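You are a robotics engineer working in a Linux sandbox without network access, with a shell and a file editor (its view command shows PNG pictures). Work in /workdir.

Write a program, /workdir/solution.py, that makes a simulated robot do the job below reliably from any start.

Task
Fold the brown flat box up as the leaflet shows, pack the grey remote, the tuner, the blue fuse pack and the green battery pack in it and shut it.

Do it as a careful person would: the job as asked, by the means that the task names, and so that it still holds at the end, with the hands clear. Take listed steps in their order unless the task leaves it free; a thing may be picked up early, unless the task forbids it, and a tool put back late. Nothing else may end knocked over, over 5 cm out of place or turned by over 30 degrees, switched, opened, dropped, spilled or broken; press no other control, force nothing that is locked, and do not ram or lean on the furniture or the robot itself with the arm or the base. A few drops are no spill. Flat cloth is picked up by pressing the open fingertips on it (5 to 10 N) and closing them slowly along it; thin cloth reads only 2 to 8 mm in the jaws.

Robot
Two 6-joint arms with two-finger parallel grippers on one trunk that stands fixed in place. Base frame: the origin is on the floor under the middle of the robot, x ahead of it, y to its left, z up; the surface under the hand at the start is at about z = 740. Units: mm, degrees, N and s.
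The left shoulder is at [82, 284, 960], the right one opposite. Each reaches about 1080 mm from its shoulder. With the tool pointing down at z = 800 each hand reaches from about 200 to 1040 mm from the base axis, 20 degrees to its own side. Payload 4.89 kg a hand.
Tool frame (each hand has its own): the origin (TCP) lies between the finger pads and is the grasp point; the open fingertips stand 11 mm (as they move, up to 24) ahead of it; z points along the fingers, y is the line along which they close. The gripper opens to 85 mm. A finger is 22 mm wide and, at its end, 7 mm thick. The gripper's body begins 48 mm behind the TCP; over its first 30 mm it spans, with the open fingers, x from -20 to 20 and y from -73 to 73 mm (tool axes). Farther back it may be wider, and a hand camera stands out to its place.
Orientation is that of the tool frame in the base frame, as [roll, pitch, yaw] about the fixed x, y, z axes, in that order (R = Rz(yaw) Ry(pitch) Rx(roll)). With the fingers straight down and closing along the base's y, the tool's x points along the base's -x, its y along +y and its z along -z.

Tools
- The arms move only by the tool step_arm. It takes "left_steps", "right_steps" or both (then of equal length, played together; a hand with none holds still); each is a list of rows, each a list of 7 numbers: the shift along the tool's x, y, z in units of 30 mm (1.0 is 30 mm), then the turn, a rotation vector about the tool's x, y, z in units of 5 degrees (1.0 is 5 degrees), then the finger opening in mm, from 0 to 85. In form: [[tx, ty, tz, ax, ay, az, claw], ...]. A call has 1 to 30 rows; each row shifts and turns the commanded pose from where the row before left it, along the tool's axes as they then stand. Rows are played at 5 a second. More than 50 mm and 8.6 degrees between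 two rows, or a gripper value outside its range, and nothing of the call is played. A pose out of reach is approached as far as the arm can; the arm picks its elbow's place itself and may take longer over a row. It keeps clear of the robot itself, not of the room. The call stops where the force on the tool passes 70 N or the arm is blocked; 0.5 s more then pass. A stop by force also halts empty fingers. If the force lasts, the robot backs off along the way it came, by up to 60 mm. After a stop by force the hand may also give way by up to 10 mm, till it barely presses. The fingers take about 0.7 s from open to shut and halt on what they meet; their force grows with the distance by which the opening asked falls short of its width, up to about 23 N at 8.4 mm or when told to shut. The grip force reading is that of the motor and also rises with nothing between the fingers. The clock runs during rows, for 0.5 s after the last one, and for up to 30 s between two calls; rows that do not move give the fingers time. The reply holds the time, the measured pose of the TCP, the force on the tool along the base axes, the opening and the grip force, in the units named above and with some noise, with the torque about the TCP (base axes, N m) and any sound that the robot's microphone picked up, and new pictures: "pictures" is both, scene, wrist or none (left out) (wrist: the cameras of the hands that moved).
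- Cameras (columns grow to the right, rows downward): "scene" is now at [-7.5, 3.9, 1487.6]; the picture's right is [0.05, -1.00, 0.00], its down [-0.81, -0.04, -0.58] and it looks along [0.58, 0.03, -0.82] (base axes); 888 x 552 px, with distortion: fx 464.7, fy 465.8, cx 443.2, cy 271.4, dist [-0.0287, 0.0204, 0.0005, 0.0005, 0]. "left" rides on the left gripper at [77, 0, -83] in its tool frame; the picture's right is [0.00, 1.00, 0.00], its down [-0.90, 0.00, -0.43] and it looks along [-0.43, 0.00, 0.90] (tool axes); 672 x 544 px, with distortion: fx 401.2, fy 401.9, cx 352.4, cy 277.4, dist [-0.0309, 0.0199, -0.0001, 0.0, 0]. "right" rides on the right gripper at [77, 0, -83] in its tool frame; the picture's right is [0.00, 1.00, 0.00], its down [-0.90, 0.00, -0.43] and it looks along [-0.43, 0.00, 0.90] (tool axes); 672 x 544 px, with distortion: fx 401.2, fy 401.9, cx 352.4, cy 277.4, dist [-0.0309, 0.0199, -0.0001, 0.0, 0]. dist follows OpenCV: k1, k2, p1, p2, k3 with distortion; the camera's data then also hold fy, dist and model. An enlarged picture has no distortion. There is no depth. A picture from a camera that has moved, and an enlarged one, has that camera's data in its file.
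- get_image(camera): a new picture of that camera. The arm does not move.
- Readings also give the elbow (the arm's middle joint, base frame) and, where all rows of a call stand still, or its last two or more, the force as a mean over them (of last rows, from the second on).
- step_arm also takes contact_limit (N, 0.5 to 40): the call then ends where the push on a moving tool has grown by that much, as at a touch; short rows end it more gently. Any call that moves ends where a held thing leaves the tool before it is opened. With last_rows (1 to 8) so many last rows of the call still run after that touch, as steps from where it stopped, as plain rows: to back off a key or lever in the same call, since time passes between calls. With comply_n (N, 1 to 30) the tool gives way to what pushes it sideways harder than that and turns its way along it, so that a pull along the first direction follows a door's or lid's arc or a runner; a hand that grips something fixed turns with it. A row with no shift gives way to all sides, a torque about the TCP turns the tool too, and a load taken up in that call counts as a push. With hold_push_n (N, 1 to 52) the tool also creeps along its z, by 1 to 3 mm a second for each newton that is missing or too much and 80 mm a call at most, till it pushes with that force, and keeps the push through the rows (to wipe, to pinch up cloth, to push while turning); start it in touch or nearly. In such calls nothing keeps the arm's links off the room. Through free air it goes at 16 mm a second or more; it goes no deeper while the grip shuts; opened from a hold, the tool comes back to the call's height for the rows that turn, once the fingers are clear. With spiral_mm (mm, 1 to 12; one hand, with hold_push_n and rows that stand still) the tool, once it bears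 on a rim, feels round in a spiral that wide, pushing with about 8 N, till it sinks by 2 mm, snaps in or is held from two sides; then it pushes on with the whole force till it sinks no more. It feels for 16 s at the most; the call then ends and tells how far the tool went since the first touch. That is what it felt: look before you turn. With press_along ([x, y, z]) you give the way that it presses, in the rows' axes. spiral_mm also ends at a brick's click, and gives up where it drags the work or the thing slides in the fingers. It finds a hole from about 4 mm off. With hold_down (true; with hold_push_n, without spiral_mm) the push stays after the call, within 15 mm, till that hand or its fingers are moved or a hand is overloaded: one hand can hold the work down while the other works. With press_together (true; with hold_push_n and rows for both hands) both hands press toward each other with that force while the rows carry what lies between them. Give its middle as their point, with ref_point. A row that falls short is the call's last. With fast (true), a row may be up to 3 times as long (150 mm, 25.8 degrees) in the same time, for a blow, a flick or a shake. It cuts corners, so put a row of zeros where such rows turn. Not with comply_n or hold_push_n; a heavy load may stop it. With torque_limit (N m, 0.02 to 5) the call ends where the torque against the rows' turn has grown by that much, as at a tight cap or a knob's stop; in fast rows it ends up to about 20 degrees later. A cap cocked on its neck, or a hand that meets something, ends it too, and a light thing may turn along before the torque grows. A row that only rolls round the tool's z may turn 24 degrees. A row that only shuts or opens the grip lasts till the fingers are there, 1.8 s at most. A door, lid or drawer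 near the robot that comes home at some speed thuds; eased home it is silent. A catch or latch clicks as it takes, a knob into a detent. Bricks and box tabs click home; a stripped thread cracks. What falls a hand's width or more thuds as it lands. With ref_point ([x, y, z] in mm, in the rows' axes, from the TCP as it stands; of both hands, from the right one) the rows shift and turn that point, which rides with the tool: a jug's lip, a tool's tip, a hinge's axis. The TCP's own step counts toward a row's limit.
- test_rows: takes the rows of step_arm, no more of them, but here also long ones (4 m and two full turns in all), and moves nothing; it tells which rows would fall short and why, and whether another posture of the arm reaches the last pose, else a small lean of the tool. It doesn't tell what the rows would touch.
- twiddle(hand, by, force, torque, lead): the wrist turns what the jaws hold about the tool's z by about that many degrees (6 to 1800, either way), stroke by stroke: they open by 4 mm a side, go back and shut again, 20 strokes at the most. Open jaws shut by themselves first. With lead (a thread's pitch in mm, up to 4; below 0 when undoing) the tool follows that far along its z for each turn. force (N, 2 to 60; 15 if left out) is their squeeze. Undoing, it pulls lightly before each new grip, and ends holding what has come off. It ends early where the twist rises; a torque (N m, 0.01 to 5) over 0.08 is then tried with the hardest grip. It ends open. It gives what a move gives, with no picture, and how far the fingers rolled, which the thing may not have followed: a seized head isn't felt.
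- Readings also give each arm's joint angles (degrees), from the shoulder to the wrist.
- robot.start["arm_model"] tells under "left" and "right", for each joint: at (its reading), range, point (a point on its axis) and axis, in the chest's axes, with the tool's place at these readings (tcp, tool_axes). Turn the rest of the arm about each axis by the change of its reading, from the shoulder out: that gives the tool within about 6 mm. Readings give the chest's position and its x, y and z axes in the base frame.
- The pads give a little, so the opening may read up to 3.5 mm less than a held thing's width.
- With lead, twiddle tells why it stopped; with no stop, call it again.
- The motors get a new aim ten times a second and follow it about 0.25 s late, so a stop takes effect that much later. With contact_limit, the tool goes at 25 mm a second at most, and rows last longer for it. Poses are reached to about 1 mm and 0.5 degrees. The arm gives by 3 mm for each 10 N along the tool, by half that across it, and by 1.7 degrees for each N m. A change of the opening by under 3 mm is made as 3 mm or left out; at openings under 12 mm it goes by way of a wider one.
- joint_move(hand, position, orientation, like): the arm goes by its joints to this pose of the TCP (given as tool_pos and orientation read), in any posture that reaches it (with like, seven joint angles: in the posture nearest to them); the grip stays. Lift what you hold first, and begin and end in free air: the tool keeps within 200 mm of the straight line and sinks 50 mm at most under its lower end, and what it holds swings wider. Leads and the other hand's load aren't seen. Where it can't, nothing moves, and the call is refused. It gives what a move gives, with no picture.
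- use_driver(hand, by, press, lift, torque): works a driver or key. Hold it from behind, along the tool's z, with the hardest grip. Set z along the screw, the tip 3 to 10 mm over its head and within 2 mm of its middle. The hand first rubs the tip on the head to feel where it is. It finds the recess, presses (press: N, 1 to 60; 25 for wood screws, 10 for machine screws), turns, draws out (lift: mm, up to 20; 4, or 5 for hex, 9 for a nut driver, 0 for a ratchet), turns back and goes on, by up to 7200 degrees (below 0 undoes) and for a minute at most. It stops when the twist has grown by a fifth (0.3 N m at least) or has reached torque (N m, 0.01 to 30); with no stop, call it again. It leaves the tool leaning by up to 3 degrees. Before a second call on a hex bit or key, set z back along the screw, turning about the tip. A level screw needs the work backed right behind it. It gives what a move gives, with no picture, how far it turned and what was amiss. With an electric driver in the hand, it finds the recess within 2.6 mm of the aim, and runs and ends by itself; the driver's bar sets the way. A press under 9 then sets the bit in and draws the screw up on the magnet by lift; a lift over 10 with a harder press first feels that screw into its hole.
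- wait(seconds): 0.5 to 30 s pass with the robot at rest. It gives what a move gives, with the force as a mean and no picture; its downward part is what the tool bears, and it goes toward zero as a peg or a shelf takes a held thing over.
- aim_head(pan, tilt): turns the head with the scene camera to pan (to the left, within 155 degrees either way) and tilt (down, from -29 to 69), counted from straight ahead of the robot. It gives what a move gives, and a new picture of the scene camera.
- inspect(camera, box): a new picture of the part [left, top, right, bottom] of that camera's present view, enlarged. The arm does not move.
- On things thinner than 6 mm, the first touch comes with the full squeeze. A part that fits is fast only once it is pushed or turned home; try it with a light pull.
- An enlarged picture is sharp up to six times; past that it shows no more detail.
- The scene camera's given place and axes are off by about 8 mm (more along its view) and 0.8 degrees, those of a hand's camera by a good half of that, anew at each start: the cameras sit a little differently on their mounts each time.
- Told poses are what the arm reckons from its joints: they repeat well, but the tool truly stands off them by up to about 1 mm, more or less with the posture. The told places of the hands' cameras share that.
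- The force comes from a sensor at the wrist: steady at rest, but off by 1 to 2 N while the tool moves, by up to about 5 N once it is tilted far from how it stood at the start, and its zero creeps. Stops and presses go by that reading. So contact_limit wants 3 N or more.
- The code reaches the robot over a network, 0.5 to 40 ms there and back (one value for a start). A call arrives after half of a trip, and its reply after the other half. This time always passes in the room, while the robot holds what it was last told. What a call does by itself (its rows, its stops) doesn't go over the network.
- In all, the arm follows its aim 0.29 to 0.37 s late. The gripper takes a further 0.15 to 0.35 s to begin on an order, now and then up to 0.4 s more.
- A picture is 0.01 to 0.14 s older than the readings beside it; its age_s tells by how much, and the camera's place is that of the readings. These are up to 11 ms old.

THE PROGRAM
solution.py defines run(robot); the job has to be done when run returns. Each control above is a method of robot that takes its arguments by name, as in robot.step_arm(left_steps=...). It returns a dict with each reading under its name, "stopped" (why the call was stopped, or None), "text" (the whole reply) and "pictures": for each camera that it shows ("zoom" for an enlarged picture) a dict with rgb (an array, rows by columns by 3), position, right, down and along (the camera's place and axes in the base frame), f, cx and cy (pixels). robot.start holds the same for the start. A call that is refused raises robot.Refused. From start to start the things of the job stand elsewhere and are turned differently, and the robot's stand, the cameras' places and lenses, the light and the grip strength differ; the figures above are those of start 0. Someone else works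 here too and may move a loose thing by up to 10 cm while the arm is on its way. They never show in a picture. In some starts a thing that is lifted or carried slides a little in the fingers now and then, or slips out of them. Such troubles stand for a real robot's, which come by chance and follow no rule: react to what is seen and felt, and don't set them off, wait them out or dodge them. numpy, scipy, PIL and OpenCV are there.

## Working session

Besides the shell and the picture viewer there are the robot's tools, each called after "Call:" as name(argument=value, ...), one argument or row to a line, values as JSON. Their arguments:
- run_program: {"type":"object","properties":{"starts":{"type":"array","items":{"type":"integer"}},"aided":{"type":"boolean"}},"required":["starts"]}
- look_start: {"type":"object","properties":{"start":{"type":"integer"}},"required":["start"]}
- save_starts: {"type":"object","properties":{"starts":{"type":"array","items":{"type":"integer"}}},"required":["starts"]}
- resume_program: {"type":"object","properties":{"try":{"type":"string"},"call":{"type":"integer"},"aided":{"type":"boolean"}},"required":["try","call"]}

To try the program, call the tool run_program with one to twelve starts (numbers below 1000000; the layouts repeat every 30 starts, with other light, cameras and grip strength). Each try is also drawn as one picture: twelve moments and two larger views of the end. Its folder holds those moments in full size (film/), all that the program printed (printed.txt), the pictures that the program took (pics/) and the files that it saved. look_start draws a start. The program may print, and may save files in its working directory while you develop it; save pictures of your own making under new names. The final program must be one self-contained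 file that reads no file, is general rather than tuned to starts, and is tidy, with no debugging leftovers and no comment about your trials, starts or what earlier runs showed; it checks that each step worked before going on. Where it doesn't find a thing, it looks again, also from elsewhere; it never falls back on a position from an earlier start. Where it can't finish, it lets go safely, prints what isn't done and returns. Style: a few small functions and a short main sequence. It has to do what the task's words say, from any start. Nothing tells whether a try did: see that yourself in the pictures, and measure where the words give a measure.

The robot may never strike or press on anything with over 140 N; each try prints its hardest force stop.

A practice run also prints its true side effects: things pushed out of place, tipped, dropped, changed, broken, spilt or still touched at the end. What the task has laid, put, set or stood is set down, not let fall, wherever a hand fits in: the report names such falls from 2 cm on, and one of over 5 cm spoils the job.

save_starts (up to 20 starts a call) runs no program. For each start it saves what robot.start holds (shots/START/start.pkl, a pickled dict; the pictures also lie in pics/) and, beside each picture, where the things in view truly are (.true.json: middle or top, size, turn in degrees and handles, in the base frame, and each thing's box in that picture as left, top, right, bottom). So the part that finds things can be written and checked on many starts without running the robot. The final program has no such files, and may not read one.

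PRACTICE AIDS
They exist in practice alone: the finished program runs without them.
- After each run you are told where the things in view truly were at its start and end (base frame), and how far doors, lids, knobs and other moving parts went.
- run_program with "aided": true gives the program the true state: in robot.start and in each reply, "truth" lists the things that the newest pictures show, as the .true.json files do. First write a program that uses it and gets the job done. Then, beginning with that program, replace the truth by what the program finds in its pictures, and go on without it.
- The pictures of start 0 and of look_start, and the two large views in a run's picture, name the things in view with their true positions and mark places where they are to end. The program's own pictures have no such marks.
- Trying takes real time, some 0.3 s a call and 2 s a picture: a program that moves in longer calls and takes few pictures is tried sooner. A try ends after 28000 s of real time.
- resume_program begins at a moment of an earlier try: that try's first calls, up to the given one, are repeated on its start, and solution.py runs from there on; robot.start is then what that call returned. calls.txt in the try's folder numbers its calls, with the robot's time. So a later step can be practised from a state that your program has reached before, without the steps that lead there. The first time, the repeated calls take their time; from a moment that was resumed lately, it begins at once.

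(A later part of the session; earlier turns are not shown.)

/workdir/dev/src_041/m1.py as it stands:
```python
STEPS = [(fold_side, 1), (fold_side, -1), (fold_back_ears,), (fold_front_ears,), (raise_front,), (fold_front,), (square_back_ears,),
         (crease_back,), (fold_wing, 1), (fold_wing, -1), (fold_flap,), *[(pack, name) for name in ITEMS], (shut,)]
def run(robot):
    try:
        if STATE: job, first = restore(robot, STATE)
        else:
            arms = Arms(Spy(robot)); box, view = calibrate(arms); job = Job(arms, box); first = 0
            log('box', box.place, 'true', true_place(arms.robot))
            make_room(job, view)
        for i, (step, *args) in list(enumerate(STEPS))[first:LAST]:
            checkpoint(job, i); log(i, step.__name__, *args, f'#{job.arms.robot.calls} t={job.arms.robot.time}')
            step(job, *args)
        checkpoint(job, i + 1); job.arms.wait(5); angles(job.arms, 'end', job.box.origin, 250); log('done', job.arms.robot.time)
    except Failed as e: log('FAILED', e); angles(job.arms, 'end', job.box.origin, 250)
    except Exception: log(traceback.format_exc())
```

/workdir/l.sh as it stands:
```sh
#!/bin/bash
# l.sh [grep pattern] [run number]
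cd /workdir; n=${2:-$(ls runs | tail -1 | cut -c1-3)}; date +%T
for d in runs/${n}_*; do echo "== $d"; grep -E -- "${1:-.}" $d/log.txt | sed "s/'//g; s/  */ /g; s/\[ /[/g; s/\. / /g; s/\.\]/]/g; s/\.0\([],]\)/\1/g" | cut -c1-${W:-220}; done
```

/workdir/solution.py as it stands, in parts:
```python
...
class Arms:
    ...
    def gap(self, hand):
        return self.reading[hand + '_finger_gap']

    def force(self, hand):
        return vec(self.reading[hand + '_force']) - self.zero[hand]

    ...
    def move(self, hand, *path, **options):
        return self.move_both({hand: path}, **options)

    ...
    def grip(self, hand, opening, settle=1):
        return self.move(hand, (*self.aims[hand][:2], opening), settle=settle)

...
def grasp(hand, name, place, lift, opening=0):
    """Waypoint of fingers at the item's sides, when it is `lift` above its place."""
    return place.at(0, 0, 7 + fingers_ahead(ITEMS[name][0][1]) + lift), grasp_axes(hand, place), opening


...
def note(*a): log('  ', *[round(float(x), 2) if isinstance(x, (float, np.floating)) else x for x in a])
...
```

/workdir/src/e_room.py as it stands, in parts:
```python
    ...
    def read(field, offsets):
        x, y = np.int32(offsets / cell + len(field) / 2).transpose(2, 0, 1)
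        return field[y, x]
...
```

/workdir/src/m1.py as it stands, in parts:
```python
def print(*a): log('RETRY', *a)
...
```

```bash
cd /workdir && cat src/g_items.py && ./l.sh 'gap ' 049 | head -80
```

```text
# ---------------------------------------------------------------- packing

# name: (length, width, height), colour, (X, Y) of its place in the box, direction of its length there
ITEMS = {
    'grey remote': ((125, 42, 19), 'grey', (49, 7), (0, 1, 0)),
    'tuner': ((62, 42, 17), 'grey', (-32, -32), (1, 0, 0)),
    'blue fuse pack': ((50, 36, 22), 'blue', (-52, 38), (0, 1, 0)),
    'green battery pack': ((55, 32, 18), 'green', (-3, 38), (0, 1, 0)),
}
CARRY = 60   # height of a carried item's underside


def block(name, margin=0):
    length, width, height = ITEMS[name][0]
    return prism(across((length / 2 + margin, -width / 2 - margin), (length / 2 + margin, width / 2 + margin)), height)


def berth(box, name):
    """The item's place in the box."""
    way = box.way(ITEMS[name][3])
    return Frame(*box.at(*ITEMS[name][2], 0)[:2], np.degrees(np.arctan2(way[1], way[0])))


def fingers(arms, hand):
    """Corners of the two fingers."""
    (place, axes), gap = arms.pose(hand), arms.gap(hand)
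    corners = [(x, y, z) for x in (-13, 13) for y, z in
               ((gap / 2 - 2, 25), (gap / 2 + 9, 25), (gap / 2 - 2, -25), (gap / 2 + 30, -25))]
    return [place + vec(corners) * (1, side, 1) @ axes.T for side in (1, -1)]


def spot_item(job, view, hands, name, centre, radius, wrong=()):
    """Looks for an item that is not packed yet, away from the `wrong` places. Returns its place, or None."""
    warmth, greenness, _ = view.colour.transpose(2, 0, 1)
    thing = unlike_table(view) * np.clip((0.6 - warmth) / 0.12, 0, 1)
    known = [berth(job.box, other).at(block(other, 4).reshape(-1, 3)) for other in job.packed]
    for corners in known + [finger for hand in hands for finger in fingers(job.arms, hand)]:
        cv2.fillConvexPoly(thing, cv2.convexHull(np.int32(view.pixels(corners))), 0)
    blue, green = np.clip((-warmth - 0.1) / 0.15, 0, 1), np.clip((greenness - 0.08) / 0.12, 0, 1)
    tint = {'grey': 1 - green - blue / 2, 'blue': 0.45 + 1.3 * blue - green, 'green': 0.45 + 1.3 * green}[ITEMS[name][1]]
    shape, wrong = [(block(name), True)], list(wrong)

    def allowed(places):
        borne = within(job.top, places) | (np.abs(job.box.local(places)).max(2) < 80)
        return np.all([borne, *[np.linalg.norm(places - p, axis=2) > 40 for p in wrong]], 0)
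    for _ in range(5):
        score, rough = search(view, thing * tint, shape, centre, radius, range(0, 180, 10), 3, allowed)
        score, place = search(view, thing * tint, shape, rough.origin, 12, rough.place[2] + np.arange(-20, 21, 4), 2)
        place, share = refine(view, thing, shape, place, (5, 3))
        spotted(job, name, place, score, share)
        if score < 0.5:
            return None
        if share > 0.2:
            return place
        wrong.append(rough.origin)
    return None


def item_hand(place):
    return min(HANDS, key=lambda hand: np.linalg.norm(place.origin[:2] - SHOULDERS[hand]))


def grasp_axes(hand, place):
    """Fingers down across the item, the camera toward the robot and to the hand's own side."""
    way = place.way(1, 0, 0)
    return tool_axes(-UP, way * np.sign(way @ (-1, 0.7 if hand == 'left' else -0.7, 0)))


def travel(job, hand, goal, step=45):
    """Moves over the table by way of the box's row, which keeps the hand off the leaflet behind it."""
    place, axes, opening = job.arms.aims[hand]
    row = job.box.origin[0] + 50
    ways = [(vec(min(p[0], row), p[1], max(place[2], goal[0][2])), a, o) for p, a, o in ((place, axes, opening), goal)]
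    return job.arms.move(hand, *ways, goal, step=step, settle=2)


def hover(job, hand, name, place):
    """Follows the item with a hand's camera until it is seen right under the fingers."""
    for attempt in range(4):
        axes = grasp_axes(hand, place)
        over = place.at(0, 0, 120) + axes[:, 0] * 20, axes, 85
        job.arms.move(hand, over, settle=2) if attempt else travel(job, hand, over)
        before, place = place, spot_item(job, job.arms.view(hand), [hand], name, place.origin, 150)
        if not place or np.linalg.norm(place.origin - before.origin) < 12:
            return place
    return None


def find_item(job, name):
    """Finds the item from the head, else from the hands, and leaves the nearer hand over it."""
    arms, wrong = job.arms, []
    for camera in ('scene', 'scene', *HANDS, 'scene'):
        arms.park()
        job.locate()
        if camera == 'scene':
            view, hands = arms.close_view(job.box, 330), HANDS
        else:
            view, hands = look_down(arms, job.box)[HANDS.index(camera)], [camera]
        guess = spot_item(job, view, hands, name, job.box.at(0, 60, 0), 600, wrong)
        if guess:
            if camera != 'scene':
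                arms.park()
            hand = item_hand(guess)
            place = hover(job, hand, name, guess)
            if place:
                return hand, place
            wrong.append(guess.origin)
    raise Failed(f'the {name} is not to be seen')


def holds(arms, hand, name):
    return np.abs(arms.gap(hand) + 1 - vec(ITEMS[name][0])).min() < 4


def grasp(hand, name, place, lift, opening=0):
    """Waypoint of fingers at the item's sides, when it is `lift` above its place."""
    return place.at(0, 0, 7 + fingers_ahead(ITEMS[name][0][1]) + lift), grasp_axes(hand, place), opening


def pick_up(job, hand, name, place):
    """Takes the item by its sides. Tells whether it is held."""
    arms, in_box = job.arms, np.abs(job.box.local(place.origin)).max() < 100
    opening = ITEMS[name][0][1] + (10 if in_box else 24)
    arms.move(hand, grasp(hand, name, place, 55, opening), settle=1)
    if arms.move(hand, grasp(hand, name, place, 0, opening), contact_limit=5):
        arms.nudge(hand, UP * 3)
    arms.grip(hand, 0, settle=2)
    note('gap', arms.gap(hand))
    return holds(arms, hand, name) and not arms.move(hand, grasp(hand, name, place, CARRY))


def set_down(job, hand, name, place):
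    """Lowers the held item till it touches. Tells whether it got all the way down."""
    arms, low = job.arms, grasp(hand, name, place, 17)
    if arms.move(hand, grasp(hand, name, place, CARRY), step=25, settle=1):
        return False
    arms.move(hand, grasp(hand, name, place, 9), grasp(hand, name, place, -4), step=4, contact_limit=4)
    note('down', arms.pose(hand)[0] - low[0], arms.force(hand), arms.gap(hand))
    return holds(arms, hand, name) and arms.pose(hand)[0][2] < low[0][2]


def carry_in(job, hand, name, place):
    """Brings the item to its place in the box, or else back to where it was. Tells whether it got in."""
    arms = job.arms
    if not pick_up(job, hand, name, place) or travel(job, hand, grasp(hand, name, berth(job.box, name), CARRY), step=25):
        return False
    job.locate()
    if set_down(job, hand, name, berth(job.box, name)):
        return True
    if holds(arms, hand, name):
        arms.rise(hand, height=CARRY + 35)
        if not travel(job, hand, grasp(hand, name, place, CARRY), step=25):
            set_down(job, hand, name, place)
    return False


def pack(job, name):
    hand, place = find_item(job, name)
    for attempt in range(5):
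        got_in, goal = carry_in(job, hand, name, place), berth(job.box, name)
        job.arms.grip(hand, min(85, job.arms.gap(hand) + 9))
        job.arms.rise(hand, height=120)
        place = hover(job, hand, name, goal if got_in else place)
        if not place:
            hand, place = find_item(job, name)
        elif got_in:
            off, askew = np.abs(goal.local(place.origin)[:2]), abs(place.way(1, 0, 0) @ goal.way(0, 1, 0))
            if np.all(off < vec(10, 5) + 2 * attempt) and askew < 0.15:
                return job.packed.append(name)
    raise Failed(f'the {name} does not lie at its place in the box')


00:36:11
== runs/049_start10
 gap 42.2
 gap 42.2
 gap 29.6
 gap 27.4
 gap 27.4
 gap 27.4
 gap 27.0
 gap 27.0
 gap 27.0
 gap 27.4
 gap 27.0
 gap 27.4
 gap 27.4
 gap 27.0
 gap 27.0
 gap 27.0
 gap 27.0
== runs/049_start13
 gap 42.0
 gap 42.0
 gap 34.5
 gap 32.0
== runs/049_start14
 gap 42.0
 gap 42.0
 gap 35.1
 gap 31.9
== runs/049_start19
 gap 41.9
 gap 0.0
 gap 41.9
 gap 34.0
 gap 32.0
== runs/049_start23
 gap 42.0
 gap 42.0
 gap 34.8
 gap 31.9
== runs/049_start27
 gap 42.0
 gap 42.0
 gap 35.2
 gap 32.0
== runs/049_start8
 gap 0.0
 gap 42.0
 gap 42.0
 gap 42.0
 gap 35.3
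 gap 31.8
== runs/049_start9
 gap 42.0
 gap 42.0
 gap 34.1
 gap 32.0
```

```bash
cd /workdir && cat src/d_arms.py src/i_main.py src/h_shut.py
```

```text
# ---------------------------------------------------------------- moving

STIFFNESS = vec(4.5, 4.5, 2.9)   # N for each mm that an aim lies inside what the hand touches
UPRIGHT = (0, 0, -1), (-1, 0, 0)


def from_front(lean):
    """Posture (fingers' direction, camera's side) of a hand that reaches in from the front end."""
    s, c = sincos(lean)
    return (0, s, -c), (0, -1, 0)


def from_lid(lean):
    s, c = sincos(lean)
    return (0, -s, -c), (0, 1, 0)


def shifted(waypoint, shift):
    return waypoint[0] + shift, *waypoint[1:]


def fingers_ahead(opening):
    """How far the fingertips stand ahead of the TCP at this opening."""
    return TIP - 0.906 * (56.94 - np.sqrt(57.15 ** 2 - (opening / 2 - 4.9) ** 2))


def plan_rows(aims, paths, step):
    """Rows that take the hands through their waypoints together, and the aims that each row reaches."""
    aims, plan = dict(aims), []
    for i in range(max(map(len, paths.values()))):
        goals = {hand: path[min(i, len(path) - 1)] for hand, path in paths.items()}
        shifts = {hand: goal[0] - aims[hand][0] for hand, goal in goals.items()}
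        turns = {hand: Rotation.from_matrix(aims[hand][1].T @ goal[1]).as_rotvec() for hand, goal in goals.items()}
        count = int(max(max(np.linalg.norm(shifts[h]) / step, np.degrees(np.linalg.norm(turns[h])) / 8) for h in paths) + 0.999) or 1
        for _ in range(count):
            rows = {}
            for hand, goal in goals.items():
                (place, axes, _), shift, twist = aims[hand], shifts[hand] / count, turns[hand] / count
                rows[hand + '_steps'] = [*map(float, (*(shift @ axes / 30), *(np.degrees(twist) / 5), goal[2]))]
                aims[hand] = place + shift, axes @ Rotation.from_rotvec(twist).as_matrix(), goal[2]
            plan.append((rows, dict(aims)))
    return plan


class Arms:
    """The robot, with each hand's aim (place, axes, opening) and its cameras."""

    def __init__(self, robot):
        self.robot, self.reading, self.clicks = robot, robot.start, 0
        self.aims = {hand: (*self.pose(hand), min(85, self.gap(hand))) for hand in HANDS}
        self.zero = {hand: np.zeros(3) for hand in HANDS}
        self.cameras = {name: Camera() for name in ('scene', *HANDS)}
        self.scene = View(robot.start['pictures']['scene'], self.cameras['scene'])

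    def pose(self, hand):
        angles = self.reading[hand + '_orientation']
        return vec(self.reading[hand + '_tool_pos']), Rotation.from_euler('xyz', angles, degrees=True).as_matrix()

    def gap(self, hand):
        return self.reading[hand + '_finger_gap']

    def force(self, hand):
        return vec(self.reading[hand + '_force']) - self.zero[hand]

    def tare(self):
        self.zero = {hand: vec(self.reading[hand + '_force']) for hand in HANDS}

    def take(self, reading):
        self.reading = reading
        self.clicks += reading['text'].count('click')

    def wait(self, seconds):
        self.take(self.robot.wait(seconds=seconds))

    def move_both(self, paths, step=30, settle=0, leeway=25, **options):
        """Plays the paths, which may fall short by `leeway`. Returns why they were stopped, or None."""
        paths = {hand: [*path, *path[-1:] * settle] for hand, path in paths.items()}
        plan = plan_rows(self.aims, paths, step)
        for first in range(0, len(plan), 30):
            part = plan[first:first + 30]
            self.take(self.robot.step_arm(**{key: [rows[key] for rows, _ in part] for key in part[0][0]}, **options))
            wanted, stopped = part[-1][1], self.reading['stopped']
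            short = [hand for hand in HANDS if f'{hand} hand out of reach' in self.reading['text']]
            self.aims = {hand: (*self.pose(hand), aim[2]) if stopped or hand in short else aim for hand, aim in wanted.items()}
            if stopped and (options or 'left the tool' in stopped):
                return stopped
            if stopped or any(np.linalg.norm(self.aims[hand][0] - wanted[hand][0]) > leeway for hand in short):
                raise Failed(stopped or 'a pose is out of reach')
        return None

    def move(self, hand, *path, **options):
        return self.move_both({hand: path}, **options)

    def nudge(self, hand, shift, **options):
        return self.move(hand, shifted(self.aims[hand], shift), **options)

    def grip(self, hand, opening, settle=1):
        return self.move(hand, (*self.aims[hand][:2], opening), settle=settle)

    def insist(self, hand, waypoint):
        """Moves a hand whose fingers slide on the card; that stops calls and unloads the other hand."""
        paths = {**{other: [aim] for other, aim in self.aims.items()}, hand: [waypoint]}
        for _ in range(4):
            if not self.move_both(paths, step=6):
                return

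    def swing(self, hand, centre, axis, degrees, turning=False):
        """Carries the hand round an axis through `centre`."""
        place, axes, opening = self.aims[hand]
        turns = [turn(axis, part) for part in np.linspace(0, degrees, int(abs(degrees) / 4.5) + 2)[1:]]
        return self.move(hand, *[(centre + t @ (place - centre), t @ axes if turning else axes, opening) for t in turns], settle=1)

    def press(self, hand, force):
        """Shifts the aim of a hand that is in touch until it feels `force`."""
        for _ in range(4):
            missing = force - self.force(hand)
            if np.abs(missing).max() < 3:
                return
            self.nudge(hand, -missing / STIFFNESS, step=6, settle=1)

    def push(self, hand, way, newtons, step=3.0):
        """Creeps along `way` until the hand pushes that hard. Tells whether it does."""
        for _ in range(8):
            missing = newtons + self.force(hand) @ way
            if abs(missing) < max(1.2, newtons * 0.1):
                break
            self.nudge(hand, way * np.clip(missing / 2.8, -step, step), settle=1)
        return -self.force(hand) @ way > newtons / 2

    def rise(self, *hands, height=140):
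        """Takes the load off the hands and lifts their TCPs straight up to `height` above the table."""
        paths = {}
        for hand in hands:
            here = self.pose(hand)[0], *self.aims[hand][1:]
            paths[hand] = [shifted(here, UP * 6), shifted(here, UP * max(8, TABLE + height - here[0][2]))]
        self.move_both(paths, leeway=height)

    def park(self):
        self.rise(*HANDS, height=200)
        self.move_both({hand: [(vec(580, side * 340, TABLE + 330), tool_axes(*UPRIGHT), 0)] for hand, side in zip(HANDS, (1, -1))}, step=45)

    def let_go(self):
        """Sets down and releases what a hand still holds, and takes both hands away."""
        for hand in HANDS:
            if self.gap(hand) > self.aims[hand][2] + 1.5:
                self.nudge(hand, -UP * 70, contact_limit=4)
                self.grip(hand, min(85, self.gap(hand) + 15))
        self.park()

    def view(self, camera):
        return View(self.robot.get_image(camera=camera)['pictures'][camera], self.cameras[camera])

    def close_view(self, box, margin):
        """Enlarged picture of the scene camera round the box."""
        corners = self.scene.pixels(box.at(prism(across((150 + margin, -190 - margin), (150 + margin, 340 + margin)), 60))).reshape(-1, 2)
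        crop = np.clip([corners.min(0), corners.max(0)], 0, self.scene.card.shape[::-1]).astype(int)
        return View(self.robot.inspect(camera='scene', box=crop.ravel().tolist())['pictures']['zoom'], self.cameras['scene'])



# ---------------------------------------------------------------- the job

STEPS = [
    ('fold the far side up', fold_side, 1),
    ('fold the near side up', fold_side, -1),
    ('turn the back ears in', fold_back_ears),
    ('turn the front ears in', fold_front_ears),
    ('raise the front wall', raise_front),
    ('roll and lock the front wall', fold_front),
    ('square the back ears', square_back_ears),
    ('crease the back wall', crease_back),
    ('fold the far wing', fold_wing, 1),
    ('fold the near wing', fold_wing, -1),
    ('fold the flap', fold_flap),
    *[(f'pack the {name}', pack, name) for name in ITEMS],
    ('shut the box', shut),
]


def attempt(job, step, *arguments):
    """Does a step, beginning it afresh where its check fails."""
    for _ in range(2):
        try:
            return step(job, *arguments)
        except Failed as trouble:
            print(f'Trying again: {trouble}.')
            job.arms.let_go()
    return step(job, *arguments)


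def run(robot):
    arms, to_do = Arms(robot), list(STEPS)
    try:
        job = Job(arms, *calibrate(arms))
        while to_do:
            attempt(job, *to_do[0][1:])
            to_do.pop(0)
        print('The box is folded, packed and shut.')
    except Exception as trouble:
        print(f'Stopped: {trouble}. Not done: {", ".join(step[0] for step in to_do)}.')
        with suppress(Failed, robot.Refused):
            arms.let_go()
# ---------------------------------------------------------------- shutting

SHUT = {'back': 88, 'lid': 92, 'flap': 88, 'wing': 90, 'back ear': 89.5}
AROUND = [(prism(across((115, -100), (115, 100)), 75), False)]
OPEN_LID = [(prism(across((50, 240), (50, 290)), 15), False)]


def lid_point(box, back, lid, along, posture):
    """Waypoint on the lid's outer face, `along` from its crease, for these angles of the two creases."""
    (s1, c1), (s2, c2) = sincos(back), sincos(back + lid)
    normal = vec(0, s2, -c2)
    return box.against(vec(0, 86.5 + 48 * c1 + along * c2, 1.5 + 48 * s1 + along * s2) + normal * 1.5, normal, posture)


def flap_point(box, ajar, bend, lean):
    """Waypoint with a corner of the fingertips on the flap's outer face."""
    (s1, c1), (s2, c2) = sincos(ajar), sincos(bend - ajar)
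    spot = box.tip((0, 86.5 - 163 * c1 - 20 * c2 - 1.5 * s2, 49.5 + 163 * s1 - 20 * s2 + 1.5 * c2), from_front(lean))
    return shifted(spot, spot[1][:, 0] * 11)


def raise_lid(job):
    """One hand lifts the lid by a wing until the other can get behind it."""
    job.approach((-97, 222, 90), from_front(12), (0, 400, 130), from_lid(45))
    arms, box, out = job.arms, job.box, job.box.way(0, 1, 0)
    pinch = box.at(-97, 228, 33), box.tool(*from_front(12)), 40
    arms.move(job.front, shifted(pinch, UP * 60), pinch)
    arms.grip(job.front, 0)
    if arms.gap(job.front) < 1.5 or arms.swing(job.front, box.at(0, 86.5, 1.5), np.cross(out, UP), 48, turning=True):
        raise Failed('the wing is not between the fingers')
    angles(arms, 'lifted')
    behind = lid_point(box, 48, 0, 105, from_lid(55))
    arms.move(job.lid, shifted(behind, out * 60 - UP * 10), shifted(behind, out * 15 - UP * 5), behind, settle=1)
    arms.grip(job.front, 40)
    arms.nudge(job.front, -arms.aims[job.front][1][:, 2] * 50)
    job.locate(box_shape(job.firm, {**job.loose, 'back': 46, 'lid': 3}))


def lower_lid(job):
    """Stands the back wall up and brings the lid down till the flap hangs over the front wall."""
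    arms, box = job.arms, job.box
    wall = box.tip((0, -90, 50), from_front(29))
    arms.move(job.front, shifted(wall, UP * 60), shifted(wall, UP * 8))
    arms.move(job.front, shifted(wall, -UP * 4), step=4, settle=1)
    arms.press(job.front, UP * 25)
    arms.move(job.lid, *[lid_point(box, back, 0, 105, from_lid(lean))
                         for back, lean in ((55, 50), (62, 45), (69, 40), (76, 36), (83, 34), (90, 34))], step=15)
    angles(arms, 'up')
    if arms.move(job.lid, *[lid_point(box, 90, lid, 105, from_lid(34)) for lid in range(10, 66, 5)], contact_limit=8):
        raise Failed('the lid is caught')
    angles(arms, 'ajar', box.at(0, -20, 50))


def tuck_flap(job):
    """Bends the flap in behind the front wall and presses the lid home, with the other hand behind the box as a stop."""
    arms, box, out = job.arms, job.box, job.box.way(0, 1, 0)
    here = arms.pose(job.front)[0], *arms.aims[job.front][1:]
    arms.move(job.front, *[shifted(here, -out * y + UP * z) for y, z in ((12, 5), (45, 10), (50, 70))],
              flap_point(box, 32, 40, 22), flap_point(box, 25, 54, 22), step=15, settle=1)
    here, stop = arms.aims[job.lid], box.tip((0, 88, 36), from_lid(34))
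    stop = shifted(stop, stop[1][:, 0] * 11)
    arms.move(job.lid, shifted(here, out * 12 + UP * 15), shifted(stop, out * 30 + UP * (here[0][2] + 15 - stop[0][2])),
              *[shifted(stop, out * y) for y in (15, 3, 0)], settle=1)
    angles(arms, 'stop')
    path = [flap_point(box, *pose) for pose in ((24, 64, 20), (23, 75, 17), (22, 86, 14), (21, 97, 12), (20, 108, 12))]
    arms.move(job.front, *path, step=5, settle=1)
    for _ in range(3):
        short = (path[-1][0] - arms.pose(job.front)[0] + arms.pose(job.lid)[0] - stop[0]) @ out
        if short > 1:
            arms.nudge(job.front, out * short, settle=1)
    angles(arms, 'bent', box.at(0, -40, 80))
    extra = arms.aims[job.front][0] - path[-1][0]
    arms.move(job.front, *[shifted(flap_point(box, ajar, 98 + ajar / 2, 12), extra) for ajar in (17, 14, 12, 9.5)], step=3, settle=1)
    here = arms.aims[job.front]
    arms.move(job.front, shifted(here, -out * 8), shifted(here, -out * 20 + UP * 2), step=4, settle=3)
    angles(arms, 'let go', box.at(0, -40, 80))
    path = [lid_point(box, 90, lid, 140, from_front(12)) for lid in (74, 80, 84, 88, 90.5)]
    arms.move(job.front, shifted(here, -out * 20 + UP * 45), *path[:2])
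    arms.move(job.front, *path[2:], step=4, settle=2)
    angles(arms, 'down')
    arms.move_both({job.lid: [shifted(stop, out * 10), shifted(stop, out * 120 + UP * 60)],
                    job.front: [shifted(path[-1], UP * 15), shifted(path[-1], UP * 70 - out * 140)]})


def lid_lies_open(job):
    job.arms.park()
    job.locate()
    return job.card_seen([job.arms.close_view(job.box, 60)], OPEN_LID, [], 0) > 0.8


def shut(job):
    if 'lid' not in job.loose or lid_lies_open(job):
        job.loose = {key: angle for key, angle in job.loose.items() if key not in ('back', 'lid')}
        raise_lid(job)
    else:
        job.approach((0, -130, 130), from_front(29), (0, 260, 130), from_lid(45))
    job.loose.update({'back': 45, 'lid': 30})
    lower_lid(job)
    tuck_flap(job)
    job.arms.park()
    closed = box_shape({**job.firm, **SHUT}, {})
    if not job.locate(closed) or job.card_seen([job.arms.close_view(job.box, 60)], AROUND, closed, 6) > 0.02:
        raise Failed('the lid has not stayed shut')
```

```bash
cd /workdir && ls runs/049_start10 && grep -n -i -B3 -A6 'crack' runs/049_start10/printed.txt | cut -c1-260 | head -60; cat src/z_dev.py; cat src/m1.py; cat b.sh mk.sh c.sh l.sh
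```

```text
calls.txt
film
film.png
log.txt
pics
printed.txt
solution.py
states.txt
# ================================================================ dev
import json, time, builtins, pickle, base64, traceback
np.set_printoptions(precision=1, suppress=True, linewidth=200)
_log = open('log.txt', 'w')
def log(*a): builtins.print(*a, file=_log, flush=True)
def note(*a): log('  ', *[round(float(x), 2) if isinstance(x, (float, np.floating)) else x for x in a])
class Spy:
    def __init__(s, robot, calls=0):
        s.r = robot; s.start = robot.start; s.Refused = robot.Refused; s.calls = calls; s.truth = {}; s.time = robot.start.get('time', 0); s.see(robot.start)
    def see(s, r):
        s.time = r.get('time', s.time)
        for t in r.get('truth') or []: s.truth[t['name'].replace('brown flat box ', '')] = dict(t, time=s.time, call=s.calls)
        if r.get('stopped'): log('   STOP', s.calls, s.time, r['stopped'][:80])
        for l in r.get('text', '').split('\n'):
            if 'heard' in l or 'short' in l: log('   TEXT', s.time, l[:150])
        return r
    def __getattr__(s, k):
        def f(**kw):
            s.calls += 1
            return s.see(getattr(s.r, k)(**kw))
        return f
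def true_place(spy):
    b = spy.truth.get('brown flat box')
    return vec(*b['centre'][:2], b['yaw']) if b else np.zeros(3)
def dplace(a, b): return (a - b + 180) % 360 - 180
def folds(spy):
    sh = lambda k: ''.join(w[0].upper() if w in ('left', 'right') else w[:2] for w in k.split())
    return ' '.join(f"{sh(k)}={t['now']:.0f}" for k, t in sorted(spy.truth.items()) if abs(t.get('now', 0)) > .9 and t['call'] == spy.calls)
def seen(job, box, near, wide):
    spy = job.arms.robot
    log('   seen', f'#{spy.calls}', box.place, 'err', dplace(box.place, true_place(spy)) if spy.truth else '', 'share', round(near[1], 2), round(wide[1], 2), 'score', round(wide[2], 2), folds(spy))
VERBOSE = False
def angles(arms, tag='', zoom=None, half=170):
    spy = arms.robot
    if VERBOSE:
        if zoom is None: spy.get_image(camera='scene')
        else:
            v = arms.scene; u, w = v.pixels(zoom); h = 465 * half / np.linalg.norm(zoom - v.pose()[1])
            spy.inspect(camera='scene', box=[int(max(0, u - h)), int(max(0, w - h * .62)), int(min(888, u + h)), int(min(552, w + h * .62))])
    b = spy.truth.get('brown flat box', {})
    log('  ', tag, f'#{spy.calls}', 'R', arms.force('right'), 'L', arms.force('left'), f"gaps {arms.gap('right')} {arms.gap('left')}", folds(spy), b.get('centre'), b.get('yaw'), b.get('tilt'))
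def checkpoint(job, index):
    a = job.arms; cam = {k: v for k, v in a.scene.picture.items() if k != 'rgb'}
    state = dict(index=index, calls=a.robot.calls, place=job.box.place, firm=job.firm, loose=job.loose, aims=a.aims, zero=a.zero, cams={k: (c.error, c.table) for k, c in a.cameras.items()}, top=job.top.points[job.top.vertices], cam=cam, extra=getattr(job, 'packed', None))
    with open('states.txt', 'a') as f: f.write(f"{index} {a.robot.calls} {base64.b64encode(pickle.dumps(state)).decode()}\n")
def restore(robot, text):
    st = pickle.loads(base64.b64decode(text)); spy = Spy(robot, st['calls'])
    pics = dict(robot.start.get('pictures') or {}); pics['scene'] = dict(st['cam'], rgb=np.zeros((552, 888, 3), np.uint8)); spy.start = dict(robot.start, pictures=pics)
    if 'left_tool_pos' not in spy.start: spy.start = dict(spy.wait(seconds=.5), pictures=pics)
    arms = Arms(spy); arms.aims, arms.zero = st['aims'], st['zero']
    for k, c in arms.cameras.items(): c.error, c.table = st['cams'][k]
    job = Job(arms, Frame(*st['place']), ConvexHull(st['top'])); job.firm, job.loose = st['firm'], st['loose']
    if st['extra'] is not None: job.packed = st['extra']
    return job, st['index']
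def spotted(job, name, place, score, share):
    t = job.arms.robot.truth.get(name); e = ''
    if t:
        yaw = t['yaw'] + (90 if t['size'][1] > t['size'][0] else 0)
        e = place.local(vec(t['centre'])), round((place.place[2] - yaw + 90) % 180 - 90, 1), t['call'], t.get('tilt')
    log('   spot', f'#{job.arms.robot.calls}', name, place.place, 'score', round(score, 2), round(share, 2), e)
def print(*a): log('RETRY', *a)
def run(robot):
    try:
        if STATE: job, first = restore(robot, STATE)
        else:
            arms = Arms(Spy(robot)); job = Job(arms, *calibrate(arms)); first = 0
            log('box', job.box.place, 'true', true_place(arms.robot))
        for i, (_, step, *args) in list(enumerate(STEPS))[first:LAST]:
            checkpoint(job, i); log(i, step.__name__, *args, f'#{job.arms.robot.calls} t={job.arms.robot.time}')
            attempt(job, step, *args)
        checkpoint(job, i + 1); job.arms.wait(5); angles(job.arms, 'end', job.box.origin, 250); log('done', job.arms.robot.time)
    except Failed as e: log('FAILED', e); job.arms.let_go(); angles(job.arms, 'end', job.box.origin, 250)
    except Exception: log(traceback.format_exc())
#!/bin/bash
# b.sh LAST [rundir index]
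cd /workdir; cat src/[a-i]_*.py src/z_dev.py src/m1.py > solution.py
echo "LAST = ${1:-None}" >> solution.py
if [ -n "$2" ]; then l=$(grep "^$3 " runs/$2/states.txt | tail -1); echo "STATE = '$(echo $l | cut -d' ' -f3)'" >> solution.py; echo resume $2 call $(echo $l | cut -d' ' -f2); else echo "STATE = None" >> solution.py; fi
python3 -m py_compile solution.py
#!/bin/bash
# final build: no dev calls
cd /workdir; python3 - <<'P'
import glob,re
s=''.join(open(f).read().rstrip('\n')+'\n\n\n' for f in sorted(glob.glob('src/[a-i]_*.py')))
s=re.sub(r'(?m)^\s*(note\(|angles\(arms|seen\(self|spotted\(job).*\n','',s)
s=re.sub(r'\n{4,}','\n\n\n',s).rstrip('\n')+'\n'
open('solution.py','w').write(s)
P
python3 -m py_compile solution.py; python3 -m pyflakes solution.py 2>/dev/null; wc -l solution.py
#!/bin/bash
# compact report of a run
cd /workdir; n=${1:-$(ls runs | tail -1 | cut -c1-3)}; date +%T
for d in runs/${n}_*; do echo "== ${d#runs/} $(grep -c '^ *lifted \[' $d/log.txt) pries, $(grep -c '^ *gap ' $d/log.txt) grips, $(grep -c '^ *hard ' $d/log.txt) hard, card max $(grep '^ *card ' $d/log.txt | awk '{print $3}' | sort -rn | head -1), last $(grep '^ *card ' $d/log.txt | tail -1 | awk '{print $3}'), share min $(grep '^ *seen' $d/log.txt | sed 's/.*share //' | awk '{print ($1>$2?$1:$2)}' | sort -n | head -1), $(grep '^done' $d/log.txt)"; grep -E 'RETRY|FAILED|Error|reach|thud|passed|blocked' $d/log.txt | cut -c1-170; done
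#!/bin/bash
# l.sh [grep pattern] [run number]
cd /workdir; n=${2:-$(ls runs | tail -1 | cut -c1-3)}; date +%T
for d in runs/${n}_*; do echo "== $d"; grep -E -- "${1:-.}" $d/log.txt | sed "s/'//g; s/  */ /g; s/\[ /[/g; s/\. / /g; s/\.\]/]/g; s/\.0\([],]\)/\1/g" | cut -c1-${W:-220}; done
```

```bash
cd /workdir && for r in 043 044 045 046 047 048; do ./l.sh 'gap ' $r | tr '\n' ' '; echo; done; grep -h -i 'fuse' runs/049_start10/*.txt | head; ls shots | head -3; python3 - <<'E'
import json,glob
for f in glob.glob('/workdir/shots/10/*true.json')+glob.glob('/workdir/shots/10/pics/*scene*true.json'):
    print(f); print(open(f).read()[:3000])
    break
E
```

```text
00:36:24 == runs/043_start15 
00:36:24 == runs/044_start0 
00:36:24 == runs/045_start0 
00:36:24 == runs/046_start1  gap 42.2  gap 33.3  gap 42.2  gap 34.4  gap 31.8 == runs/046_start15  gap 42.0  gap 42.0  gap 42.0  gap 34.1  gap 31.9 == runs/046_start26  gap 42.4  gap 42.0  gap 33.6  gap 31.9 == runs/046_start27 == runs/046_start28  gap 42.0  gap 42.0  gap 35.3  gap 31.9 == runs/046_start3  gap 42.3  gap 42.0  gap 35.1  gap 31.9 == runs/046_start4  gap 42.0  gap 42.0  gap 33.9  gap 31.9  gap 31.9 == runs/046_start7  gap 42.0  gap 42.0  gap 42.0  gap 34.8  gap 31.9 
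00:36:24 == runs/047_start27 
00:36:24 == runs/048_start26 
13 pack blue fuse pack #378 t=626.4
   spot #382 blue fuse pack [603.9 261.9  31.8] score 0.72 0.43 (array([-0.2,  1.4, 11. ]), np.float64(0.8), 382, 0)
   spot #384 blue fuse pack [604.2 263.9  30.3] score 0.91 0.81 (array([-1.5, -0.2, 11. ]), np.float64(-0.7), 384, 0)
   spot #391 blue fuse pack [605.2 261.8  29.9] score 0.79 0.52 (array([-1.3,  2.2, 11. ]), np.float64(-0.1), 391, 0)
   spot #398 blue fuse pack [606.6 258.5  29.1] score 0.7 0.55 (array([-1. ,  3.5, 11. ]), np.float64(-0.9), 398, 0)
   spot #405 blue fuse pack [608.6 254.9  28.8] score 0.72 0.55 (array([-1.3,  3.1, 11. ]), np.float64(-0.2), 405, 0)
   spot #412 blue fuse pack [609.8 251.8  28.2] score 0.71 0.52 (array([-1.4,  3.2, 11. ]), np.float64(-0.8), 412, 0)
   spot #419 blue fuse pack [611.7 249.1  27.8] score 0.7 0.5 (array([-1. ,  3.8, 11. ]), np.float64(-0.2), 419, 0)
RETRY Trying again: the blue fuse pack does not lie at its place in the box.
   spot #425 blue fuse pack [607.8 253.3  28.7] score 0.62 0.38 (array([ 0.4, -1.7, 11. ]), np.float64(0.7), 425, 0)
0
1
10
/workdir/shots/10/pics/000_scene.true.json
{"time_s": 0.0, "things": [{"name": "brown flat box", "centre": [649.0, -123.0, 741.0], "size": [203.0, 173.0, 3.0], "yaw": 0.0, "tilt": 0, "foot_top_z": [740.0, 743.0], "box": [409, 236, 499, 312]}, {"name": "grey remote", "centre": [646.0, -440.0, 749.0], "size": [42.0, 125.0, 19.0], "yaw": -153.0, "tilt": 0, "foot_top_z": [740.0, 759.0], "box": [562, 236, 611, 271]}, {"name": "brown flat box inside", "top": [649.0, -122.0, 743.0], "size": [176.0, 136.0], "yaw": 0.0}, {"name": "tuner", "centre": [824.0, -387.0, 748.0], "size": [42.0, 74.0, 17.0], "yaw": -107.0, "tilt": 0, "foot_top_z": [740.0, 757.0], "box": [533, 196, 550, 219]},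 {"name": "blue fuse pack", "centre": [603.0, 263.0, 751.0], "size": [50.0, 36.0, 22.0], "yaw": 31.0, "tilt": 0, "foot_top_z": [740.0, 762.0], "box": [261, 292, 290, 321]}, {"name": "green battery pack", "centre": [519.0, 283.0, 749.0], "size": [55.0, 32.0, 18.0], "yaw": 73.0, "tilt": 0, "foot_top_z": [740.0, 758.0], "box": [244, 331, 279, 352]}, {"name": "brown flat box lid flap", "centre": [650.0, 194.0, 741.0], "handles": [[650.0, 206.0, 741.0]], "moves": "turns", "axis": [1.0, -0.01, 0.0], "pivot": [650.0, 174.0, 741.0], "now": 0.0, "shut_open": [90.0, 0.0], "box": [299, 257, 321, 321]}, {"name": "brown flat box lid", "centre": [650.0, 93.0, 741.0], "moves": "turns", "axis": [1.0, -0.01, 0.0], "pivot": [649.0, 11.0, 741.0], "now": 0.0, "shut_open": [90.0, 0.0], "box": [317, 247, 396, 323]}, {"name": "brown flat box right lid wing", "centre": [765.0, 95.0, 741.0], "handles": [[779.0, 106.0, 741.0]], "moves": "turns", "axis": [-0.01, -1.0, 0.0], "pivot": [747.0, 92.0, 741.0], "now": 0.0, "shut_open": [90.0, 0.0], "box": [324, 238, 387, 254]}, {"name": "brown flat box inner wall", "centre": [648.0, -288.0, 741.0], "handles": [[648.0, -304.0, 741.0]], "moves": "turns", "axis": [-1.0, 0.01, 0.0], "pivot": [648.0, -265.0, 741.0], "now": -0.0, "shut_open": [90.0, 0.0], "box": [502, 233, 544, 298]}, {"name": "brown flat box wall top", "centre": [648.0, -262.0, 741.0], "moves": "turns", "axis": [-1.0, 0.01, 0.0], "pivot": [648.0, -258.0, 741.0], "now": -0.0, "shut_open": [90.0, 0.0], "box": [500, 234, 524, 298]}, {"name": "brown flat box left front ear", "centre": [522.0, -235.0, 741.0], "handles": [[532.0, -258.0, 741.0]], "moves": "turns", "axis": [-1.0, 0.01, 0.0], "pivot": [522.0, -206.0, 741.0], "now": -0.0, "shut_open": [90.0, 0.0], "box": [498, 299, 530, 319]}, {"name":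 "brown flat box left lid wing", "centre": [534.0, 97.0, 741.0], "handles": [[521.0, 108.0, 741.0]], "moves": "turns", "axis": [0.01, 1.0, 0.0], "pivot": [553.0, 94.0, 741.0], "now": 0.0, "shut_open": [90.0, 0.0], "box": [321, 313, 393, 338]}, {"name": "brown flat box front wall", "centre": [648.0, -234.0, 741.0], "moves": "turns", "axis": [-1.0, 0.01, 0.0], "pivot": [648.0, -210.0, 741.0], "now": -0.0, "shut_open": [90.0, 0.0], "box": [480, 233, 522, 302]}, {"name": "brown flat box back wall", "centre": [649.0, -13.0, 741.0], "moves": "turns", "axis":
```

```bash
cd /workdir && sed -n '/^13 pack/,$p' runs/049_start10/log.txt | cut -c1-220 | head -30; sed -n '384,392p' runs/049_start10/calls.txt | cut -c1-400; for r in 0[2-4][0-9]; do :; done; for d in runs/0[23]*_* runs/04[0-9]_*; do g=$(grep -h '^ *gap ' $d/log.txt 2>/dev/null| tr -s ' \n' ' '); [ -n "$g" ] && echo "$d $g"; done | cut -c1-150
```

```text
13 pack blue fuse pack #378 t=626.4
   seen #381 [ 648.4 -130.1   -1.2] err [-0.6  0.9 -0.2] share 0.83 0.84 score 0.83 frwa=89 inwa=89 Lfrea=90 Lliwi=94 Lsi=89 lifl=49 Rfrea=90 Rsi=89 wato=90
   spot #382 blue fuse pack [603.9 261.9  31.8] score 0.72 0.43 (array([-0.2,  1.4, 11. ]), np.float64(0.8), 382, 0)
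   spot #384 blue fuse pack [604.2 263.9  30.3] score 0.91 0.81 (array([-1.5, -0.2, 11. ]), np.float64(-0.7), 384, 0)
   TEXT 639.5 heard: crack
   gap 29.6
   spot #391 blue fuse pack [605.2 261.8  29.9] score 0.79 0.52 (array([-1.3,  2.2, 11. ]), np.float64(-0.1), 391, 0)
   gap 27.4
   spot #398 blue fuse pack [606.6 258.5  29.1] score 0.7 0.55 (array([-1. ,  3.5, 11. ]), np.float64(-0.9), 398, 0)
   gap 27.4
   spot #405 blue fuse pack [608.6 254.9  28.8] score 0.72 0.55 (array([-1.3,  3.1, 11. ]), np.float64(-0.2), 405, 0)
   gap 27.4
   spot #412 blue fuse pack [609.8 251.8  28.2] score 0.71 0.52 (array([-1.4,  3.2, 11. ]), np.float64(-0.8), 412, 0)
   gap 27.0
   spot #419 blue fuse pack [611.7 249.1  27.8] score 0.7 0.5 (array([-1. ,  3.8, 11. ]), np.float64(-0.2), 419, 0)
RETRY Trying again: the blue fuse pack does not lie at its place in the box.
   seen #424 [ 648.5 -130.    -1.2] err [-0.5  1.  -0.2] share 0.83 0.84 score 0.83 frwa=89 inwa=89 Lfrea=90 Lliwi=94 Lsi=89 lifl=49 Rfrea=90 Rsi=89 wato=90
   spot #425 blue fuse pack [607.8 253.3  28.7] score 0.62 0.38 (array([ 0.4, -1.7, 11. ]), np.float64(0.7), 425, 0)
   spot #427 blue fuse pack [611.3 248.8  27.5] score 0.71 0.52 (array([-0.6,  3.9, 11. ]), np.float64(-0.5), 427, 0)
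   gap 27.0
   spot #434 blue fuse pack [613.2 245.3  27.2] score 0.7 0.55 (array([-0.7,  3.5, 11. ]), np.float64(0.2), 434, 0)
   gap 27.0
   spot #441 blue fuse pack [615.3 241.7  26.8] score 0.71 0.55 (array([-1.9,  3.6, 11. ]), np.float64(-0.2), 441, 0)
   gap 27.4
   spot #448 blue fuse pack [617. 238.  27.] score 0.7 0.57 (array([-1.3,  4. , 11. ]), np.float64(-0.0), 448, 0)
   gap 27.0
   spot #455 blue fuse pack [615.6 241.2  26.9] score 0.71 0.5 (array([-1.1, -3.1, 11. ]), np.float64(-0.1), 455, 0)
   gap 27.4
   spot #462 blue fuse pack [617.  237.7  26.8] score 0.69 0.57 (array([-0.3,  3.8, 11. ]), np.float64(-0.2), 462, 0)
RETRY Trying again: the blue fuse pack does not lie at its place in the box.
384 633.2 s get_image
385 634.5 s step_arm
386 637.4 s step_arm
387 639.5 s step_arm
388 640.9 s step_arm
389 642.4 s step_arm
390 644.0 s step_arm
391 644.1 s get_image
392 645.4 s step_arm
runs/031_start0 gap 41.9 gap 41.9 gap 35.3 gap 32.0 
runs/035_start0 gap 41.9 gap 41.9 gap 35.3 gap 32.0 
runs/041_start11  gap 42.0 gap 42.0 gap 42.0 gap 32.8 gap 32.0 
runs/041_start15  gap 42.0 gap 42.0 
runs/041_start24  gap 42.0 gap 42.0 gap 42.0 gap 34.8 
runs/042_start16  gap 42.2 gap 42.2 gap 42.2 gap 35.4 gap 32.0 
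runs/042_start2  gap 41.9 gap 41.9 gap 34.0 gap 32.0 
runs/042_start24  gap 42.0 gap 42.0 gap 42.0 gap 42.0 gap 34.8 gap 32.0 
runs/042_start29  gap 42.0 gap 33.2 gap 42.0 gap 42.0 gap 34.8 gap 32.0 gap 32.0 
runs/042_start6  gap 41.9 gap 41.9 gap 35.2 gap 32.0 
runs/046_start1  gap 42.2 gap 33.3 gap 42.2 gap 34.4 gap 31.8 
runs/046_start15  gap 42.0 gap 42.0 gap 42.0 gap 34.1 gap 31.9 
runs/046_start26  gap 42.4 gap 42.0 gap 33.6 gap 31.9 
runs/046_start28  gap 42.0 gap 42.0 gap 35.3 gap 31.9 
runs/046_start3  gap 42.3 gap 42.0 gap 35.1 gap 31.9 
runs/046_start4  gap 42.0 gap 42.0 gap 33.9 gap 31.9 gap 31.9 
runs/046_start7  gap 42.0 gap 42.0 gap 42.0 gap 34.8 gap 31.9 
runs/049_start10  gap 42.2 gap 42.2 gap 29.6 gap 27.4 gap 27.4 gap 27.4 gap 27.0 gap 27.0 gap 27.0 gap 27.4 gap 27.0 gap 27.4 gap 27.4 gap 27.0 gap 27
runs/049_start13  gap 42.0 gap 42.0 gap 34.5 gap 32.0 
runs/049_start14  gap 42.0 gap 42.0 gap 35.1 gap 31.9 
runs/049_start19  gap 41.9 gap 0.0 gap 41.9 gap 34.0 gap 32.0 
runs/049_start23  gap 42.0 gap 42.0 gap 34.8 gap 31.9 
runs/049_start27  gap 42.0 gap 42.0 gap 35.2 gap 32.0 
runs/049_start8  gap 0.0 gap 42.0 gap 42.0 gap 42.0 gap 35.3 gap 31.8 
runs/049_start9  gap 42.0 gap 42.0 gap 34.1 gap 32.0 
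```

```bash
cd /workdir && ./b.sh 14 049_start10 13 && cat >> solution.py <<'E'
def pick_up(job, hand, name, place):
    arms = job.arms
    opening = 60
    arms.move(hand, grasp(hand, name, place, 55, opening), settle=1)
    arms.move(hand, grasp(hand, name, place, 0, opening), contact_limit=5)
    for o in (37, 36, 35.5, 35, 34.5, 34, 33.5, 33, 32, 31, 30, 29, 28, 27):
        arms.grip(hand, 46, settle=2)
        arms.grip(hand, o, settle=3)
        note('gap', o, arms.gap(hand), arms.reading[hand + '_grip_force'], arms.force(hand))
    raise KeyError
E
```

```text
resume 049_start10 call 378
```

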